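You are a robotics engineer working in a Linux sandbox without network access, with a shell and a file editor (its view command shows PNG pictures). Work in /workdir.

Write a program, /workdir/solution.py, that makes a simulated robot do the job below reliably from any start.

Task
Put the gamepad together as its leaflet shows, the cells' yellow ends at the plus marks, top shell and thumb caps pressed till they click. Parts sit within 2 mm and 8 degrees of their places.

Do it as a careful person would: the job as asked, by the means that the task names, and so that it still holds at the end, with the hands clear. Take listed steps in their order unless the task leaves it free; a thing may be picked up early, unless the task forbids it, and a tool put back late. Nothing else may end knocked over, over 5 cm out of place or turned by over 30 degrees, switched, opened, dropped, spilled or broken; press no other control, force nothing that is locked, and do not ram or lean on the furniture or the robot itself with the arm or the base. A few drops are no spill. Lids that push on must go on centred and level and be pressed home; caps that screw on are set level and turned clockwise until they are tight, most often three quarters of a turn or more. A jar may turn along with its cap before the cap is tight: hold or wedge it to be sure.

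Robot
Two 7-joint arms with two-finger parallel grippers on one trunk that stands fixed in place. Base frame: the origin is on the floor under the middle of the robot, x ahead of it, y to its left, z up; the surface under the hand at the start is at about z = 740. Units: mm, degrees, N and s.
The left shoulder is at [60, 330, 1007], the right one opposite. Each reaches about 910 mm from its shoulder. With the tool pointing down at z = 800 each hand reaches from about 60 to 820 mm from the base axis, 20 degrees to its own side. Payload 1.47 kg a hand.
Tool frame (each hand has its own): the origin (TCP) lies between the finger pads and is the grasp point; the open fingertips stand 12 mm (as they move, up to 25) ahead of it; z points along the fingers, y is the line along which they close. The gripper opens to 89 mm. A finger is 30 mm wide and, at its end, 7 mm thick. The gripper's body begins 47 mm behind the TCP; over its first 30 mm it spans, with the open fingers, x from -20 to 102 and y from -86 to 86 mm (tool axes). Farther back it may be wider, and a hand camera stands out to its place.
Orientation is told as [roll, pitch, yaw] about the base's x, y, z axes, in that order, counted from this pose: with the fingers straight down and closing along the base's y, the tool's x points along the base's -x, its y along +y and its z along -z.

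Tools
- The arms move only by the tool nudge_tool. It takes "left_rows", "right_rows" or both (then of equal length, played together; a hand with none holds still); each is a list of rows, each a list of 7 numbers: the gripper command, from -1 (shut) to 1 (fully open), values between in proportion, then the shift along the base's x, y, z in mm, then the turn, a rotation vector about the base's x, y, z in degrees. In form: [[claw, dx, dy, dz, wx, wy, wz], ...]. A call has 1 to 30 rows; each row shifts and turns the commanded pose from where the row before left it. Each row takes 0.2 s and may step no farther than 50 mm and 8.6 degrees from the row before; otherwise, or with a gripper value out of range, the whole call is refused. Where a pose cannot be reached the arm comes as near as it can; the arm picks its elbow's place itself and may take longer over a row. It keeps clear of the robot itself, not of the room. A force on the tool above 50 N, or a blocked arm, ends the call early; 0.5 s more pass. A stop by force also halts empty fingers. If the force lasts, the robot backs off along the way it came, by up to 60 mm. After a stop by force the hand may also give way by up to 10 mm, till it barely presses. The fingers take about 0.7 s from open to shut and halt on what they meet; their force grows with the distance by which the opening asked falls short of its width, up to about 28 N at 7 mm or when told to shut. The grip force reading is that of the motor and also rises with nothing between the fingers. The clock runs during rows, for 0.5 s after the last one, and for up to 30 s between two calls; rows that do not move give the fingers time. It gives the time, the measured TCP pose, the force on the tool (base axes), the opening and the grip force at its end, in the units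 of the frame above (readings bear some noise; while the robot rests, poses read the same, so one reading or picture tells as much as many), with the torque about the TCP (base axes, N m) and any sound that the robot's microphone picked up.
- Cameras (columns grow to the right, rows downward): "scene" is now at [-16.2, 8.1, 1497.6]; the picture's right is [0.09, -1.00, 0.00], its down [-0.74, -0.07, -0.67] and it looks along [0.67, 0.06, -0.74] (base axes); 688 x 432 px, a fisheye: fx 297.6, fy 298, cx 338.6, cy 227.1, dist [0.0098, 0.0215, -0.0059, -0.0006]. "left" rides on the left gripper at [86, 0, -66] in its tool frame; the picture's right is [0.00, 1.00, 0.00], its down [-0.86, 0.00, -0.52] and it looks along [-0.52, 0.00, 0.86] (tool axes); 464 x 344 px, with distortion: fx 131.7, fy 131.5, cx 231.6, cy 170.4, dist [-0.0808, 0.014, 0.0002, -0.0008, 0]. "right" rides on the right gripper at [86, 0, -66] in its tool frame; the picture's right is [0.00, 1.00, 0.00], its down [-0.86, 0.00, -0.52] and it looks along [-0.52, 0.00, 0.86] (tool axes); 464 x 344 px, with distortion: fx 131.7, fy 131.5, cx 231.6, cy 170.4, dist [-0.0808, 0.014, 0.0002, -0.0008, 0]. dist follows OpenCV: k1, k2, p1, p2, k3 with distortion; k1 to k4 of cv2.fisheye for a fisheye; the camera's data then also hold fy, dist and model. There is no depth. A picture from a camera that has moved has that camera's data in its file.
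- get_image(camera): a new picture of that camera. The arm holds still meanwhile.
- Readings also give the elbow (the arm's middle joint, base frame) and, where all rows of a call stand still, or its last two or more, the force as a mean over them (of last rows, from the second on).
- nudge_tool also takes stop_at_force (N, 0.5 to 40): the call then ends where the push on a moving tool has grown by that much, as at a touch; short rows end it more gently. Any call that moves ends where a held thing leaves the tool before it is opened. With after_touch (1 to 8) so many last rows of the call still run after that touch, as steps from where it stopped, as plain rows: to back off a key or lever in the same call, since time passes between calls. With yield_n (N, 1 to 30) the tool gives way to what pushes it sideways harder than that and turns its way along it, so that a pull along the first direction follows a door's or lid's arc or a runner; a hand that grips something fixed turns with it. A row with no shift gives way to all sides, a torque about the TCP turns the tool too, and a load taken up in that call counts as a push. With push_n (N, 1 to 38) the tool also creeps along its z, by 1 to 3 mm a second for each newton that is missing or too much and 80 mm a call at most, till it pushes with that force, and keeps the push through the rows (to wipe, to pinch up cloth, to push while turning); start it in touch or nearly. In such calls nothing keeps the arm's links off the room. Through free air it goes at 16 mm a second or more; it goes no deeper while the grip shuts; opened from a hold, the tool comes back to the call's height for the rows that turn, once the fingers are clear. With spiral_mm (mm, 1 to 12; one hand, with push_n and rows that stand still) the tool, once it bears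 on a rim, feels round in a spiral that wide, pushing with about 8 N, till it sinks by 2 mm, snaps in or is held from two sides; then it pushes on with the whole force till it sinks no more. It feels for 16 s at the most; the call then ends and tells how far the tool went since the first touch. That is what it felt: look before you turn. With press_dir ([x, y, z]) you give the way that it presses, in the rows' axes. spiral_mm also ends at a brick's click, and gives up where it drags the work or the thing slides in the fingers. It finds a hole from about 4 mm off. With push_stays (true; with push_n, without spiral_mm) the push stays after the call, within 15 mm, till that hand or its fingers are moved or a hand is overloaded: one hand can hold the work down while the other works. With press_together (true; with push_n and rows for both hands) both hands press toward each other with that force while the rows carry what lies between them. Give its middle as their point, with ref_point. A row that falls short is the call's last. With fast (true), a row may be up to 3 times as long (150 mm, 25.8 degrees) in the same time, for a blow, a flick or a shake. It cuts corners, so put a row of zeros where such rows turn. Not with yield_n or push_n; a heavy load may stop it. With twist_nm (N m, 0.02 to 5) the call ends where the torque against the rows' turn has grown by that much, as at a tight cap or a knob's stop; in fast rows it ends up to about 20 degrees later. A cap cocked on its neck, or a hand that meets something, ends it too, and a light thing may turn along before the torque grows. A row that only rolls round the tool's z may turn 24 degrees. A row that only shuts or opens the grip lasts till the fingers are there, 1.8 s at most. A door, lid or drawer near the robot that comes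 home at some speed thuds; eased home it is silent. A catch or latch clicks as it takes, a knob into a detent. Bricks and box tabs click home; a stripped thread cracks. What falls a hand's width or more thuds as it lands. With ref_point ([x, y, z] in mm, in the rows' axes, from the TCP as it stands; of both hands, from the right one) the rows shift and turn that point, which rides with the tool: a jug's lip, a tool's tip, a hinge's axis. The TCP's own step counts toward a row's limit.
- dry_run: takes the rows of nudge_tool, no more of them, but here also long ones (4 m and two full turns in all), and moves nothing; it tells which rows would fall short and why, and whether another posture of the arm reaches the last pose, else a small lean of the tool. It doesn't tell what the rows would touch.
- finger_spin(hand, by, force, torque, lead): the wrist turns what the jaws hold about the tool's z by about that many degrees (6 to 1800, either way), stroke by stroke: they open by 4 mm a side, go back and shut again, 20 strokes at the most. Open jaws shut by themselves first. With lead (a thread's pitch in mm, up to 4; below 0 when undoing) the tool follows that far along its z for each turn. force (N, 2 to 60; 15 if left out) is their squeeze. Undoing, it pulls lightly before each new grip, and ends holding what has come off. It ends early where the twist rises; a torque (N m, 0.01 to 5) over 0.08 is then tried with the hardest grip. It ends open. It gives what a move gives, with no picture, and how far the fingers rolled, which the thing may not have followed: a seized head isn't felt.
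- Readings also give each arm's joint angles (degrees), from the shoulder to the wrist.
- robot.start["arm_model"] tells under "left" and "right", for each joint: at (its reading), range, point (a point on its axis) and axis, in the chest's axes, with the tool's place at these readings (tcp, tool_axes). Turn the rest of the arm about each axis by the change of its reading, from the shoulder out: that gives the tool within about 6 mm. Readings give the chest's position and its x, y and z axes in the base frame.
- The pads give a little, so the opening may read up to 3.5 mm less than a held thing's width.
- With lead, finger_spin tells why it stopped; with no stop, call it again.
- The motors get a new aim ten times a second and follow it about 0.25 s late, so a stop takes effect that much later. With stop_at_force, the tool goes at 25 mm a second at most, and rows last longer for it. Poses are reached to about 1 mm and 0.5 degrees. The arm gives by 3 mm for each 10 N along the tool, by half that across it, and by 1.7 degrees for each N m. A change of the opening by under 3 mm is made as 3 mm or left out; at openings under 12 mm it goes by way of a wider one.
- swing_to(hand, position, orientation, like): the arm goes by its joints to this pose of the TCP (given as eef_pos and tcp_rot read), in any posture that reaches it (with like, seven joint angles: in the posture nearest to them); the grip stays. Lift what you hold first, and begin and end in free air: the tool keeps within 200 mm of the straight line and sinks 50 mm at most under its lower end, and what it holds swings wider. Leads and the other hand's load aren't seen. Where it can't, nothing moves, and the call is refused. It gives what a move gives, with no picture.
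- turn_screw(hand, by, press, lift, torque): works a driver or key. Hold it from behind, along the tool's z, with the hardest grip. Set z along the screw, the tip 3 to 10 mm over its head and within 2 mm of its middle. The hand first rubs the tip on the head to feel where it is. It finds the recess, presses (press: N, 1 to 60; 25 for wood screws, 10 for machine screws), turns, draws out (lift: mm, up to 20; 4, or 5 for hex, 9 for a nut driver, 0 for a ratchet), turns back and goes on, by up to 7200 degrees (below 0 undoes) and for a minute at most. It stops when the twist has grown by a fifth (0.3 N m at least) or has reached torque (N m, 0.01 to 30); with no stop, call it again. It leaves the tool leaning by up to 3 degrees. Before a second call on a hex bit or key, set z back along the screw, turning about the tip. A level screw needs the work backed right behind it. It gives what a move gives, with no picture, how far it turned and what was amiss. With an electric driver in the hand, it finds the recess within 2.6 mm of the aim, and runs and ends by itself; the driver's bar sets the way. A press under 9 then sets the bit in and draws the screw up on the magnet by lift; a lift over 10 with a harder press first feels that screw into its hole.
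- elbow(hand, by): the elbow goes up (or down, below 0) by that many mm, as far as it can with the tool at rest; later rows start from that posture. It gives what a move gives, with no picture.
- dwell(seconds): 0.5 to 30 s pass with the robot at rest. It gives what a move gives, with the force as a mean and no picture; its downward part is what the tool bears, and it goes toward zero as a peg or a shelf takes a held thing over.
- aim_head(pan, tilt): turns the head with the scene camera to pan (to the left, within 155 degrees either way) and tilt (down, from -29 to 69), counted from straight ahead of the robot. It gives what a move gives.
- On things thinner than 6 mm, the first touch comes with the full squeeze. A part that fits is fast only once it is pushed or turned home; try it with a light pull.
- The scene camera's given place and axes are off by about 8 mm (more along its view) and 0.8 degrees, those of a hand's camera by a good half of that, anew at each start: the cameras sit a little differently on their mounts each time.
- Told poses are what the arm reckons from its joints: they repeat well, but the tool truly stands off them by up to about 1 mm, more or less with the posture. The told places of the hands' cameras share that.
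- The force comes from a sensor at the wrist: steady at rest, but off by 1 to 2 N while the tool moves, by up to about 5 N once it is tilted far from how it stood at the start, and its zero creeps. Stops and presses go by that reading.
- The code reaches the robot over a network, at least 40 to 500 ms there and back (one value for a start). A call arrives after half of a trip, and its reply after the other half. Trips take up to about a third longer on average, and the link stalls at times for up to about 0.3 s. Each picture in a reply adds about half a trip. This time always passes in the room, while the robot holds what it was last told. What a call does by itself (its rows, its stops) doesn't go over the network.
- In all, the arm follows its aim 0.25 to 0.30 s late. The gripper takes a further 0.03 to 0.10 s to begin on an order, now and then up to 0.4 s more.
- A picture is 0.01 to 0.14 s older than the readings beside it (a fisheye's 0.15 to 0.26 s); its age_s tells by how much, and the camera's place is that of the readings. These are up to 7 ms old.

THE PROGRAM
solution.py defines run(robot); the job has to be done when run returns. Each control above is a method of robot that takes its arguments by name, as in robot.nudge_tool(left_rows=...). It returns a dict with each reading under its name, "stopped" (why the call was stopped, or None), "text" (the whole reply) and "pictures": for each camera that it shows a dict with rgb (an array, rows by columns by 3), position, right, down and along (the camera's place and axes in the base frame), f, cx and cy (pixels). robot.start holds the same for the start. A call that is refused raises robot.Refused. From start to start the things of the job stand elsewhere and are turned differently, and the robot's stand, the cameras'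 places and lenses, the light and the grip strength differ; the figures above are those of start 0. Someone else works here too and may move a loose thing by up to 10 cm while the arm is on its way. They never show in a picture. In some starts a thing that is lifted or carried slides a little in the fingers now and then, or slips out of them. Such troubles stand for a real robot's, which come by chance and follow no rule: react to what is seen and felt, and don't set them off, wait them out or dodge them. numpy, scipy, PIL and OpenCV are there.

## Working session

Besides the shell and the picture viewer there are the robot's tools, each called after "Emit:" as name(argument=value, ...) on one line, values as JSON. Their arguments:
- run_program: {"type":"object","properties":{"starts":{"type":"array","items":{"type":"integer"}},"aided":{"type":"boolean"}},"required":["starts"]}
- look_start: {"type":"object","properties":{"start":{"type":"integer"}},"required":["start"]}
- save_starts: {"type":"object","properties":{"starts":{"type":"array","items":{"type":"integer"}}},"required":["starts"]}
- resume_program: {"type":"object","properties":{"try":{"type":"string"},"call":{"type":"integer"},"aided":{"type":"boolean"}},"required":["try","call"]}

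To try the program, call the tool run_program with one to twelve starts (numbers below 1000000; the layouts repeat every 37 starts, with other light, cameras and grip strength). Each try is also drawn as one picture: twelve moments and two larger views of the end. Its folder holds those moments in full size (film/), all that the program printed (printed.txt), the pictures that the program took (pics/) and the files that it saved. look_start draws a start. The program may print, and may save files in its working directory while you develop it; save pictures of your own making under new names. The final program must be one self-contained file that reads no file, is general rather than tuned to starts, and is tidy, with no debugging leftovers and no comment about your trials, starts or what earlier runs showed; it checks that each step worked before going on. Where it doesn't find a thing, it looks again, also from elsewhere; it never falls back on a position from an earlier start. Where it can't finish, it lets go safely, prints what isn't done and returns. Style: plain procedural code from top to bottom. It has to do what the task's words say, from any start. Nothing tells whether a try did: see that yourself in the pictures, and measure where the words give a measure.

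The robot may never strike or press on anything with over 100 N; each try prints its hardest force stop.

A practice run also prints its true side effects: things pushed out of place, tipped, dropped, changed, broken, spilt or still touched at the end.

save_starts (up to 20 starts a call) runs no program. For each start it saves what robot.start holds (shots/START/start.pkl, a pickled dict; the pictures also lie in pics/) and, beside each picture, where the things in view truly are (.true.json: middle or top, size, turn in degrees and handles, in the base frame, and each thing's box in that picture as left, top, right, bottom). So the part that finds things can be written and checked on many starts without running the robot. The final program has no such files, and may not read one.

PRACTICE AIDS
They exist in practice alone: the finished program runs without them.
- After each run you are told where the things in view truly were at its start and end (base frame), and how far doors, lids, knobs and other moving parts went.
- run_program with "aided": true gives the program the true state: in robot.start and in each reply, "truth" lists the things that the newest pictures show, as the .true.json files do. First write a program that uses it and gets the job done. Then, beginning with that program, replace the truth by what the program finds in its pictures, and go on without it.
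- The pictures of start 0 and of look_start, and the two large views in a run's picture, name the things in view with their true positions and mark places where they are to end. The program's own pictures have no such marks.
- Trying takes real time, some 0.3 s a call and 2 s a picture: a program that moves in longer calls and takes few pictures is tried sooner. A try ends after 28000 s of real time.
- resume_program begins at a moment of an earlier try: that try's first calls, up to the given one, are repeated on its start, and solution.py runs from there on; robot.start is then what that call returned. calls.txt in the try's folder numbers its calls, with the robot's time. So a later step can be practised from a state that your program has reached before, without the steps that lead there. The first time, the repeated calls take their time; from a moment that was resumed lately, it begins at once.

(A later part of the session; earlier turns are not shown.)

```bash
cd /workdir && cp /tmp/solution_042.py solution.py && cmp solution.py runs/043_start218/solution.py && echo restored
```

```text
restored
```

```bash
cd /workdir && cat > solution.py <<'EOF'
def run(robot):
    print(robot.start.get("stopped"))
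    print("\n".join(l for l in robot.start["text"].splitlines() if "stop" in l or "eef" in l or "wrist_force" in l or "heard" in l))
EOF
for s in 212 213 216 218 220; do awk 'NR<=70{printf "%s:%.1f%s ", $1,$2-p,substr($4,1,1); p=$2}' runs/043_start$s/calls.txt; echo; echo; done
```

```text
1:1.2n 2:2.2s 3:1.2n 4:2.4s 5:2.4n 6:0.3g 7:2.2n 8:0.3g 9:2.2n 10:0.3g 11:3.1n 12:2.5n 13:0.3g 14:2.2n 15:0.3g 16:2.1n 17:0.3g 18:11.7n 19:2.6n 20:0.3g 21:9.3n 22:0.3g 23:3.9n 24:0.3g 25:2.0n 26:0.2g 27:4.0n 28:0.3g 29:2.0n 30:0.3g 31:3.8n 32:2.2n 33:2.1n 34:1.4n 35:4.2n 36:6.0n 37:0.3g 38:3.9n 39:0.3g 40:1.9n 41:0.3g 42:4.0n 43:0.3g 44:2.0n 45:0.3g 46:3.6n 47:2.5n 48:2.0n 49:1.5n 50:4.1n 51:0.3g 52:3.7n 53:0.3g 54:4.6n 55:0.3g 56:1.2n 57:1.7n 58:1.2n 59:1.5n 60:3.2n 61:0.3g 62:2.1n 63:1.8n 64:1.5n 65:1.8n 66:1.2n 67:1.8n 68:1.9n 69:0.3g 70:4.1n 

1:1.2n 2:5.4s 3:1.1n 4:2.2s 5:2.3n 6:0.1g 7:1.9n 8:0.2g 9:2.0n 10:0.1g 11:2.9n 12:2.3n 13:0.2g 14:2.1n 15:0.1g 16:2.0n 17:0.1g 18:11.7n 19:2.7n 20:0.1g 21:9.2n 22:0.2g 23:3.7n 24:0.2g 25:1.7n 26:0.2g 27:3.7n 28:0.2g 29:1.7n 30:0.2g 31:3.5n 32:2.1n 33:1.9n 34:1.3n 35:4.1n 36:5.9n 37:0.1g 38:3.8n 39:0.1g 40:1.7n 41:0.2g 42:3.7n 43:0.2g 44:1.7n 45:0.2g 46:3.2n 47:2.4n 48:1.9n 49:1.3n 50:4.0n 51:0.2g 52:3.4n 53:0.2g 54:4.4n 55:0.2g 56:1.0n 57:1.5n 58:1.3n 59:1.4n 60:3.3n 61:0.1g 62:1.7n 63:1.2n 64:1.1n 65:1.5n 66:1.7n 67:0.1g 68:4.2n 69:3.2n 70:1.3n 

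1:1.3n 2:3.2s 3:1.3n 4:2.6s 5:2.6n 6:0.3g 7:2.3n 8:0.4g 9:2.3n 10:0.3g 11:3.4n 12:2.5n 13:0.4g 14:2.3n 15:0.4g 16:2.3n 17:0.4g 18:10.2n 19:0.4g 20:4.9n 21:6.1n 22:0.3g 23:4.2n 24:0.3g 25:2.1n 26:0.4g 27:4.1n 28:0.4g 29:2.1n 30:0.4g 31:4.0n 32:2.4n 33:2.1n 34:1.5n 35:4.6n 36:6.0n 37:0.4g 38:4.0n 39:0.4g 40:2.1n 41:0.5g 42:4.0n 43:0.4g 44:2.1n 45:0.3g 46:4.1n 47:2.3n 48:2.1n 49:1.5n 50:4.7n 51:0.4g 52:3.8n 53:0.4g 54:4.5n 55:0.3g 56:1.4n 57:1.7n 58:1.3n 59:1.7n 60:3.4n 61:0.4g 62:1.9n 63:1.7n 64:1.6n 65:1.9n 66:1.3n 67:1.7n 68:2.0n 69:0.3g 70:4.3n 

1:1.2n 2:2.7s 3:1.1n 4:2.3s 5:2.3n 6:0.2g 7:1.9n 8:0.2g 9:1.9n 10:0.2g 11:2.9n 12:2.3n 13:0.2g 14:1.9n 15:0.2g 16:1.9n 17:0.2g 18:11.2n 19:2.9n 20:0.1g 21:8.9n 22:0.2g 23:3.7n 24:0.2g 25:1.7n 26:0.2g 27:3.7n 28:0.2g 29:1.7n 30:0.2g 31:3.0n 32:2.1n 33:1.9n 34:1.3n 35:4.1n 36:5.9n 37:0.1g 38:3.8n 39:0.1g 40:1.8n 41:0.1g 42:3.8n 43:0.1g 44:1.8n 45:0.1g 46:3.1n 47:1.8n 48:1.8n 49:1.3n 50:4.0n 51:0.2g 52:3.4n 53:0.1g 54:4.3n 55:0.2g 56:1.0n 57:1.5n 58:1.1n 59:1.5n 60:3.3n 61:0.1g 62:1.6n 63:1.3n 64:0.9n 65:1.5n 66:1.7n 67:0.2g 68:4.2n 69:3.4n 70:1.3n 

1:1.3n 2:2.1s 3:1.3n 4:2.4s 5:2.4n 6:0.3g 7:2.2n 8:0.2g 9:2.2n 10:0.3g 11:3.3n 12:2.4n 13:0.3g 14:2.1n 15:0.3g 16:2.2n 17:0.3g 18:10.8n 19:2.7n 20:0.3g 21:9.0n 22:0.3g 23:3.9n 24:0.3g 25:1.9n 26:0.3g 27:3.9n 28:0.3g 29:1.9n 30:0.3g 31:3.6n 32:2.3n 33:2.0n 34:1.4n 35:4.3n 36:6.0n 37:0.3g 38:3.9n 39:0.2g 40:2.0n 41:0.3g 42:3.9n 43:0.4g 44:1.9n 45:0.3g 46:4.0n 47:2.6n 48:2.0n 49:1.4n 50:4.2n 51:0.3g 52:3.7n 53:0.3g 54:4.5n 55:0.3g 56:1.4n 57:1.6n 58:1.4n 59:1.4n 60:3.4n 61:0.3g 62:2.0n 63:1.6n 64:1.6n 65:1.7n 66:1.8n 67:0.3g 68:4.5n 69:3.2n 70:1.4n 
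```

Emit:
resume_program(try="043_start218", call=50, aided=true)

```text
start 218: the program ran to its end; ended at 101 s after 0 calls; force stops 0; side effects: none; picture: runs/047_start218/film.png
truly, at the start (base frame, mm): rumble motor middle [633.0, 221.0, 754.0], turned -78.0 degrees; battery cell middle [571.0, 181.0, 749.0], turned -78.0 degrees; rumble motor middle [643.0, 170.0, 754.0], turned -78.0 degrees; battery cell middle [532.0, 173.0, 749.0], turned -78.0 degrees; speaker middle [605.0, 188.0, 749.0], turned -78.0 degrees; gamepad board middle [753.0, 168.0, 755.0], turned -60.0 degrees; plug-in stick module middle [720.0, -194.0, 756.0], turned -92.0 degrees; plug-in stick module middle [719.0, -248.0, 756.0], turned -92.0 degrees; direction pad middle [598.0, -190.0, 754.0], turned -92.0 degrees; button pad middle [597.0, -244.0, 755.0], turned -92.0 degrees; menu key strip middle [658.0, -219.0, 754.0], turned -92.0 degrees; top shell middle [739.0, -43.0, 751.0], turned 173.0 degrees; red thumb cap middle [784.0, -197.0, 751.0], turned -92.0 degrees; red thumb cap middle [783.0, -249.0, 751.0], turned -92.0 degrees; inner parts tray middle [583.0, 183.0, 744.0], turned -78.0 degrees; lower shell middle [580.0, -20.0, 758.0], turned -90.0 degrees
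truly, at the end (base frame, mm): rumble motor middle [633.0, 221.0, 754.0], turned -78.0 degrees; battery cell middle [571.0, 181.0, 749.0], turned -78.0 degrees; rumble motor middle [643.0, 170.0, 754.0], turned -78.0 degrees; battery cell middle [532.0, 173.0, 749.0], turned -78.0 degrees; speaker middle [605.0, 188.0, 749.0], turned -78.0 degrees; gamepad board middle [753.0, 168.0, 755.0], turned -60.0 degrees; plug-in stick module middle [720.0, -194.0, 756.0], turned -92.0 degrees; plug-in stick module middle [719.0, -248.0, 756.0], turned -92.0 degrees; direction pad middle [598.0, -190.0, 754.0], turned -92.0 degrees; button pad middle [597.0, -244.0, 755.0], turned -92.0 degrees; menu key strip middle [658.0, -219.0, 754.0], turned -92.0 degrees; top shell middle [739.0, -43.0, 751.0], turned 173.0 degrees; red thumb cap middle [784.0, -197.0, 751.0], turned -92.0 degrees; red thumb cap middle [783.0, -249.0, 751.0], turned -92.0 degrees; green plug middle [541.0, -325.0, 746.0], turned -180.0 degrees; lower shell middle [580.0, -20.0, 758.0], turned -90.0 degrees
None
left_eef_pos: [431.4, 35.7, 875.3]
left_wrist_force: [0.1, 0.1, -0.7]
right_eef_pos: [429.7, -339.7, 909.1]
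right_wrist_force: [-0.5, 0.3, -0.2]
```

Emit:
resume_program(try="043_start218", call=110, aided=true)

```text
start 218: the program ran to its end; ended at 210 s after 0 calls; force stops 1, the hardest at 50 N; side effects: none; picture: runs/048_start218/film.png
truly, at the start (base frame, mm): rumble motor middle [633.0, 221.0, 754.0], turned -78.0 degrees; battery cell middle [571.0, 181.0, 749.0], turned -78.0 degrees; rumble motor middle [643.0, 170.0, 754.0], turned -78.0 degrees; battery cell middle [532.0, 173.0, 749.0], turned -78.0 degrees; speaker middle [605.0, 188.0, 749.0], turned -78.0 degrees; gamepad board middle [753.0, 168.0, 755.0], turned -60.0 degrees; plug-in stick module middle [720.0, -194.0, 756.0], turned -92.0 degrees; plug-in stick module middle [719.0, -248.0, 756.0], turned -92.0 degrees; direction pad middle [598.0, -190.0, 754.0], turned -92.0 degrees; button pad middle [597.0, -244.0, 755.0], turned -92.0 degrees; menu key strip middle [658.0, -219.0, 754.0], turned -92.0 degrees; top shell middle [739.0, -43.0, 751.0], turned 173.0 degrees; red thumb cap middle [784.0, -197.0, 751.0], turned -92.0 degrees; red thumb cap middle [783.0, -249.0, 751.0], turned -92.0 degrees; inner parts tray middle [583.0, 183.0, 744.0], turned -78.0 degrees; lower shell middle [580.0, -20.0, 758.0], turned -90.0 degrees
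truly, at the end (base frame, mm): rumble motor middle [555.0, -78.0, 761.0], turned -91.0 degrees; gamepad board middle [753.0, 168.0, 755.0], turned -60.0 degrees; plug-in stick module middle [720.0, -194.0, 756.0], turned -92.0 degrees; plug-in stick module middle [719.0, -248.0, 756.0], turned -92.0 degrees; direction pad middle [598.0, -190.0, 754.0], turned -92.0 degrees; button pad middle [597.0, -244.0, 755.0], turned -92.0 degrees; menu key strip middle [658.0, -219.0, 754.0], turned -92.0 degrees; top shell middle [739.0, -43.0, 751.0], turned 173.0 degrees; red thumb cap middle [783.0, -249.0, 751.0], turned -92.0 degrees; lower shell middle [581.0, -20.0, 758.0], turned -90.0 degrees; green plug middle [541.0, -325.0, 746.0], turned -180.0 degrees; keys tray middle [692.0, -220.0, 744.0], turned -92.0 degrees; yellow plug middle [584.0, -325.0, 746.0], turned -180.0 degrees; red plug middle [627.0, -325.0, 746.0], turned -180.0 degrees; inner parts tray middle [583.0, 183.0, 744.0], turned -78.0 degrees; blue plug middle [670.0, -325.0, 746.0], turned -180.0 degrees
None
left_eef_pos: [554.1, -77.9, 811.8]
left_wrist_force: [0.3, -0.4, -0.4]
right_eef_pos: [429.8, -340.1, 909.6]
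right_wrist_force: [0.2, 0.0, -0.5]
stops so far: 1, the hardest at 50 N
```

Emit:
resume_program(try="043_start218", call=63, aided=true)

```text
start 218: the program ran to its end; ended at 120 s after 0 calls; force stops 0; side effects: gp speaker is still touched; picture: runs/049_start218/film.png
truly, at the start (base frame, mm): rumble motor middle [633.0, 221.0, 754.0], turned -78.0 degrees; battery cell middle [571.0, 181.0, 749.0], turned -78.0 degrees; rumble motor middle [643.0, 170.0, 754.0], turned -78.0 degrees; battery cell middle [532.0, 173.0, 749.0], turned -78.0 degrees; speaker middle [605.0, 188.0, 749.0], turned -78.0 degrees; gamepad board middle [753.0, 168.0, 755.0], turned -60.0 degrees; plug-in stick module middle [720.0, -194.0, 756.0], turned -92.0 degrees; plug-in stick module middle [719.0, -248.0, 756.0], turned -92.0 degrees; direction pad middle [598.0, -190.0, 754.0], turned -92.0 degrees; button pad middle [597.0, -244.0, 755.0], turned -92.0 degrees; menu key strip middle [658.0, -219.0, 754.0], turned -92.0 degrees; top shell middle [739.0, -43.0, 751.0], turned 173.0 degrees; red thumb cap middle [784.0, -197.0, 751.0], turned -92.0 degrees; red thumb cap middle [783.0, -249.0, 751.0], turned -92.0 degrees; inner parts tray middle [583.0, 183.0, 744.0], turned -78.0 degrees; lower shell middle [580.0, -20.0, 758.0], turned -90.0 degrees
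truly, at the end (base frame, mm): rumble motor middle [643.0, 170.0, 754.0], turned -78.0 degrees; gamepad board middle [753.0, 168.0, 755.0], turned -60.0 degrees; plug-in stick module middle [720.0, -194.0, 756.0], turned -92.0 degrees; plug-in stick module middle [719.0, -248.0, 756.0], turned -92.0 degrees; direction pad middle [598.0, -190.0, 754.0], turned -92.0 degrees; button pad middle [597.0, -244.0, 755.0], turned -92.0 degrees; menu key strip middle [658.0, -219.0, 754.0], turned -92.0 degrees; top shell middle [739.0, -43.0, 751.0], turned 173.0 degrees; red thumb cap middle [783.0, -249.0, 751.0], turned -92.0 degrees; lower shell middle [580.0, -20.0, 758.0], turned -90.0 degrees; green plug middle [541.0, -325.0, 746.0], turned -180.0 degrees; inner parts tray middle [583.0, 183.0, 744.0], turned -78.0 degrees; yellow plug middle [584.0, -325.0, 746.0], turned -180.0 degrees; keys tray middle [692.0, -220.0, 744.0], turned -92.0 degrees; board rest middle [752.0, 168.0, 746.0], turned -60.0 degrees; red plug middle [627.0, -325.0, 746.0], turned -180.0 degrees
None
left_eef_pos: [582.9, -21.0, 784.1]
left_wrist_force: [0.1, -0.5, -0.2]
right_eef_pos: [430.0, -339.8, 909.4]
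right_wrist_force: [0.2, 0.5, -0.4]
```

Emit:
resume_program(try="043_start218", call=82, aided=true)

```text
start 218: the program ran to its end; ended at 159 s after 0 calls; force stops 1, the hardest at 50 N; side effects: gp motor0 is still touched; picture: runs/050_start218/film.png
truly, at the start (base frame, mm): rumble motor middle [633.0, 221.0, 754.0], turned -78.0 degrees; battery cell middle [571.0, 181.0, 749.0], turned -78.0 degrees; rumble motor middle [643.0, 170.0, 754.0], turned -78.0 degrees; battery cell middle [532.0, 173.0, 749.0], turned -78.0 degrees; speaker middle [605.0, 188.0, 749.0], turned -78.0 degrees; gamepad board middle [753.0, 168.0, 755.0], turned -60.0 degrees; plug-in stick module middle [720.0, -194.0, 756.0], turned -92.0 degrees; plug-in stick module middle [719.0, -248.0, 756.0], turned -92.0 degrees; direction pad middle [598.0, -190.0, 754.0], turned -92.0 degrees; button pad middle [597.0, -244.0, 755.0], turned -92.0 degrees; menu key strip middle [658.0, -219.0, 754.0], turned -92.0 degrees; top shell middle [739.0, -43.0, 751.0], turned 173.0 degrees; red thumb cap middle [784.0, -197.0, 751.0], turned -92.0 degrees; red thumb cap middle [783.0, -249.0, 751.0], turned -92.0 degrees; inner parts tray middle [583.0, 183.0, 744.0], turned -78.0 degrees; lower shell middle [580.0, -20.0, 758.0], turned -90.0 degrees
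truly, at the end (base frame, mm): battery cell middle [571.0, 181.0, 749.0], turned -78.0 degrees; rumble motor middle [643.0, 170.0, 754.0], turned -78.0 degrees; battery cell middle [532.0, 173.0, 749.0], turned -78.0 degrees; speaker middle [582.0, -20.0, 756.0], turned -80.0 degrees; gamepad board middle [753.0, 168.0, 755.0], turned -60.0 degrees; plug-in stick module middle [720.0, -194.0, 756.0], turned -92.0 degrees; plug-in stick module middle [719.0, -248.0, 756.0], turned -92.0 degrees; direction pad middle [598.0, -190.0, 754.0], turned -92.0 degrees; button pad middle [597.0, -244.0, 755.0], turned -92.0 degrees; menu key strip middle [658.0, -219.0, 754.0], turned -92.0 degrees; top shell middle [739.0, -43.0, 751.0], turned 173.0 degrees; red thumb cap middle [783.0, -249.0, 751.0], turned -92.0 degrees; lower shell middle [581.0, -20.0, 758.0], turned -90.0 degrees; inner parts tray middle [583.0, 183.0, 744.0], turned -78.0 degrees; green plug middle [541.0, -325.0, 746.0], turned -180.0 degrees; yellow plug middle [584.0, -325.0, 746.0], turned -180.0 degrees
None
left_eef_pos: [554.7, 36.2, 787.9]
left_wrist_force: [0.1, -0.4, -0.5]
right_eef_pos: [429.9, -339.8, 909.5]
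right_wrist_force: [0.1, 0.6, -0.2]
stops so far: 1, the hardest at 50 N
```

Emit:
resume_program(try="043_start218", call=64, aided=true)

```text
start 218: the program ran to its end; ended at 121 s after 0 calls; force stops 1, the hardest at 50 N; side effects: none; picture: runs/051_start218/film.png
truly, at the start (base frame, mm): rumble motor middle [633.0, 221.0, 754.0], turned -78.0 degrees; battery cell middle [571.0, 181.0, 749.0], turned -78.0 degrees; rumble motor middle [643.0, 170.0, 754.0], turned -78.0 degrees; battery cell middle [532.0, 173.0, 749.0], turned -78.0 degrees; speaker middle [605.0, 188.0, 749.0], turned -78.0 degrees; gamepad board middle [753.0, 168.0, 755.0], turned -60.0 degrees; plug-in stick module middle [720.0, -194.0, 756.0], turned -92.0 degrees; plug-in stick module middle [719.0, -248.0, 756.0], turned -92.0 degrees; direction pad middle [598.0, -190.0, 754.0], turned -92.0 degrees; button pad middle [597.0, -244.0, 755.0], turned -92.0 degrees; menu key strip middle [658.0, -219.0, 754.0], turned -92.0 degrees; top shell middle [739.0, -43.0, 751.0], turned 173.0 degrees; red thumb cap middle [784.0, -197.0, 751.0], turned -92.0 degrees; red thumb cap middle [783.0, -249.0, 751.0], turned -92.0 degrees; inner parts tray middle [583.0, 183.0, 744.0], turned -78.0 degrees; lower shell middle [580.0, -20.0, 758.0], turned -90.0 degrees
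truly, at the end (base frame, mm): battery cell middle [571.0, 181.0, 749.0], turned -78.0 degrees; rumble motor middle [643.0, 170.0, 754.0], turned -78.0 degrees; battery cell middle [532.0, 173.0, 749.0], turned -78.0 degrees; speaker middle [582.0, -20.0, 756.0], turned -80.0 degrees; gamepad board middle [753.0, 168.0, 755.0], turned -60.0 degrees; plug-in stick module middle [720.0, -194.0, 756.0], turned -92.0 degrees; plug-in stick module middle [719.0, -248.0, 756.0], turned -92.0 degrees; direction pad middle [598.0, -190.0, 754.0], turned -92.0 degrees; button pad middle [597.0, -244.0, 755.0], turned -92.0 degrees; menu key strip middle [658.0, -219.0, 754.0], turned -92.0 degrees; top shell middle [739.0, -43.0, 751.0], turned 173.0 degrees; red thumb cap middle [783.0, -249.0, 751.0], turned -92.0 degrees; lower shell middle [580.0, -20.0, 758.0], turned -90.0 degrees; green plug middle [541.0, -325.0, 746.0], turned -180.0 degrees; inner parts tray middle [583.0, 183.0, 744.0], turned -78.0 degrees; yellow plug middle [584.0, -325.0, 746.0], turned -180.0 degrees
stopped in row 1 (left hand): the force on the tool passed its limit at 50 N (the readings are from after the stop); the commanded pose is now the measured one
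left_eef_pos: [583.0, -21.0, 784.3]
left_wrist_force: [0.0, -0.1, -0.3]
right_eef_pos: [429.8, -339.7, 909.1]
right_wrist_force: [0.0, 0.7, -0.5]
stops so far: 1, the hardest at 50 N
stopped in row 1 (left hand): the force on the tool passed its limit at 50 N (the readings are from after the stop); the commanded pose is now the measured one
```

Emit:
resume_program(try="043_start218", call=76, aided=true)

```text
start 218: the program ran to its end; ended at 149 s after 0 calls; force stops 1, the hardest at 50 N; side effects: none; picture: runs/052_start218/film.png
truly, at the start (base frame, mm): rumble motor middle [633.0, 221.0, 754.0], turned -78.0 degrees; battery cell middle [571.0, 181.0, 749.0], turned -78.0 degrees; rumble motor middle [643.0, 170.0, 754.0], turned -78.0 degrees; battery cell middle [532.0, 173.0, 749.0], turned -78.0 degrees; speaker middle [605.0, 188.0, 749.0], turned -78.0 degrees; gamepad board middle [753.0, 168.0, 755.0], turned -60.0 degrees; plug-in stick module middle [720.0, -194.0, 756.0], turned -92.0 degrees; plug-in stick module middle [719.0, -248.0, 756.0], turned -92.0 degrees; direction pad middle [598.0, -190.0, 754.0], turned -92.0 degrees; button pad middle [597.0, -244.0, 755.0], turned -92.0 degrees; menu key strip middle [658.0, -219.0, 754.0], turned -92.0 degrees; top shell middle [739.0, -43.0, 751.0], turned 173.0 degrees; red thumb cap middle [784.0, -197.0, 751.0], turned -92.0 degrees; red thumb cap middle [783.0, -249.0, 751.0], turned -92.0 degrees; inner parts tray middle [583.0, 183.0, 744.0], turned -78.0 degrees; lower shell middle [580.0, -20.0, 758.0], turned -90.0 degrees
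truly, at the end (base frame, mm): battery cell middle [571.0, 181.0, 749.0], turned -78.0 degrees; rumble motor middle [643.0, 170.0, 754.0], turned -78.0 degrees; battery cell middle [532.0, 173.0, 749.0], turned -78.0 degrees; speaker middle [582.0, -20.0, 756.0], turned -80.0 degrees; gamepad board middle [753.0, 168.0, 755.0], turned -60.0 degrees; plug-in stick module middle [720.0, -194.0, 756.0], turned -92.0 degrees; plug-in stick module middle [719.0, -248.0, 756.0], turned -92.0 degrees; direction pad middle [598.0, -190.0, 754.0], turned -92.0 degrees; button pad middle [597.0, -244.0, 755.0], turned -92.0 degrees; menu key strip middle [658.0, -219.0, 754.0], turned -92.0 degrees; top shell middle [739.0, -43.0, 751.0], turned 173.0 degrees; red thumb cap middle [783.0, -249.0, 751.0], turned -92.0 degrees; inner parts tray middle [583.0, 183.0, 744.0], turned -78.0 degrees; green plug middle [541.0, -325.0, 746.0], turned -180.0 degrees; yellow plug middle [584.0, -325.0, 746.0], turned -180.0 degrees; lower shell middle [581.0, -20.0, 758.0], turned -90.0 degrees
None
left_eef_pos: [632.8, 219.7, 777.0]
left_wrist_force: [0.0, -0.4, -0.5]
right_eef_pos: [429.9, -339.8, 909.5]
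right_wrist_force: [0.2, 0.7, -0.2]
stops so far: 1, the hardest at 50 N
```

```bash
cd /workdir && cp /tmp/solution_042.py solution.py && cmp solution.py runs/043_start218/solution.py && echo restored; grep -l "passed its limit" runs/0[234]*/log.txt 2>/dev/null | tr '\n' ' '; echo; ls runs/0[234]*/log.txt | wc -l; grep -h "passed its limit" runs/0[234]*/log.txt | cut -c1-210; sed -n 150,186p solution.py; sed -n 276,284p solution.py; ls runs/051_start218 runs/051_start218/*/ | head -40
```

```text
restored
runs/021_start17/log.txt runs/026_start62/log.txt 
106
  c56 [591.0 258.0 788.8 | 0.1 -0.0 177.0] F[-0.5, 0.6, 1.3] w17.0  stopped in row 4 (left hand): the force on the tool passed its limit at 50 N (the readings are from after the stop); the commanded pose is now
  c108 [549.8 -271.9 838.1 | 1.3 -1.5 -88.1] F[0.0, -0.1, 0.1] w88.8  stopped in row 7 (right hand): the force on the tool passed its limit at 50 N (the readings are from after the stop) (hand on the other arm)
  c114 [576.3 -248.6 849.7 | 0.6 -2.9 -81.0] F[-6.3, -0.3, 2.4] w87.6  stopped in row 3 (left hand): the force on the tool passed its limit at 50 N (the readings are from after the stop) (hand on the other arm)
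  c118 [614.8 -253.8 805.7 | 4.3 1.7 -88.8] F[1.1, -0.7, 0.9] w30.9  stopped in row 4 (left hand): the force on the tool passed its limit at 59 N (the readings are from after the stop) (hand on the other arm); 
  c126 [619.8 -232.0 803.0 | 5.7 1.1 -89.2] F[-0.4, 0.6, 0.5] w30.3  stopped in row 5 (right hand): the force on the tool passed its limit at 53 N (the readings are from after the stop) (hand on the other arm);
  c136 [583.7 -194.5 805.1 | -3.3 -3.7 -77.8] F[-0.2, 4.3, -2.2] w88.5  stopped in row 5 (right hand): the force on the tool passed its limit at 53 N (the readings are from after the stop) (hand on the other ar
  c138 [571.0 -200.0 832.7 | -3.1 1.5 -79.7] F[-8.3, 6.2, -1.2] w87.6  stopped in row 4 (right hand): the force on the tool passed its limit at 60 N (the readings are from after the stop) (hand on the other arm
  c142 [568.3 -196.3 842.8 | -1.6 0.1 -81.5] F[-1.8, 0.4, -3.9] w87.6  stopped in row 5 (right hand): the force on the tool passed its limit at 62 N (the readings are from after the stop) (hand on the other arm
  c146 [589.8 -239.6 804.3 | 1.9 -3.1 -83.1] F[0.6, 0.2, -0.9] w88.8  stopped in row 6 (right hand): the force on the tool passed its limit at 50 N (the readings are from after the stop) (hand on the other arm)


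def shell_outline():
    half = np.vstack([circle(32.6, -20, 5.6, 90, 17), circle(58.07, -26.34, 18.42, 191, 366),
                      [(70.3, 12.3)], circle(61.07, 35.88, 8.55, 0, 90)])
    return np.vstack([half, half[::-1] * (-1, 1)])


def fixture_faces():
    faces = block(oblong(0, 1, 87.25, 56.6), -8, 0.3, PALE)
    for side in (-1, 1):
        for x, y in ((76.4, 22.4), (39.9, 50.75), (20.05, -20.85)):
            faces += solid(circle(side * x, y, 5.8), [(0, 0), (0, 7.2), (-0.8, 8.2)], COAL)
    return faces


def lower_shell_faces():
    def ring(x, y, radius, top):
        return swept(circle(x, y, radius), [(1.9, FLOOR), (1.9, top), (0.3, top), (0, top - 1), (0, FLOOR)], SLATE)

    outline = shell_outline()
    faces = (swept(outline, [(0, 0), (0, RIM), (-2.3, RIM)], SLATE) + flat(grown(outline, -2.3), FLOOR, SLATE)
             + swept(outline, [(-2.3, RIM), (-2.3, FLOOR)], COAL) + ring(0, 1.7, 9.7, 7.1))
    for side in (-1, 1):
        faces += ring(side * 57.5, -26.45, 10.6, 8.9) + block(circle(side * 56.9, 35.6, 2.55), FLOOR, POSTS, SLATE)
        faces += block(circle(side * 52, 0.6, 4), FLOOR, POSTS, SLATE)
        faces += solid(circle(side * 52, 0.6, 1.63), [(0, POSTS), (0, 17.8), (-0.8, 20.3)], SLATE)
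        slot = side * 27
        for end in (-1, 1):
            faces += block(oblong(slot + end * 23.5, 24.6, 0.66, 4.9), FLOOR, 10.7, SLATE, STEEL)
            for y in (17.7, 31.5):
                faces += block(oblong(slot + end * 15, y, 1.8, 1), FLOOR, 8.65, COAL, SLATE)
        for mark in ((slot + 18.9, 37, 2.2, 0.4), (slot + 18.9, 37, 0.4, 2.2), (slot + 21.7, 24.6, 1.2, 4.5)):
            faces += flat(oblong(*mark), FLOOR + 0.2, GOLD)
    return faces


def finger_faces():
    """One finger, with its tip at z = 0 and its pad in the plane y = 0."""
    return block(oblong(0, 3.3, 14.5, 3.3), 0.8, 42, COAL) + block(oblong(0, 10, 9, 3.4), 10, 42, COAL)


# ---------------------------------------------------------------- the parts and their places

TABLE, TRAY, PLATE = 740.0, 744.0, 748.0

runs/051_start218:
calls.txt
film
film.png
printed.txt
solution.py

runs/051_start218/film/:
00_119s.png
01_119s.png
02_119s.png
03_119s.png
04_119s.png
05_119s.png
06_121s.png
07_121s.png
08_121s.png
09_121s.png
10_121s.png
11_121s.png
```

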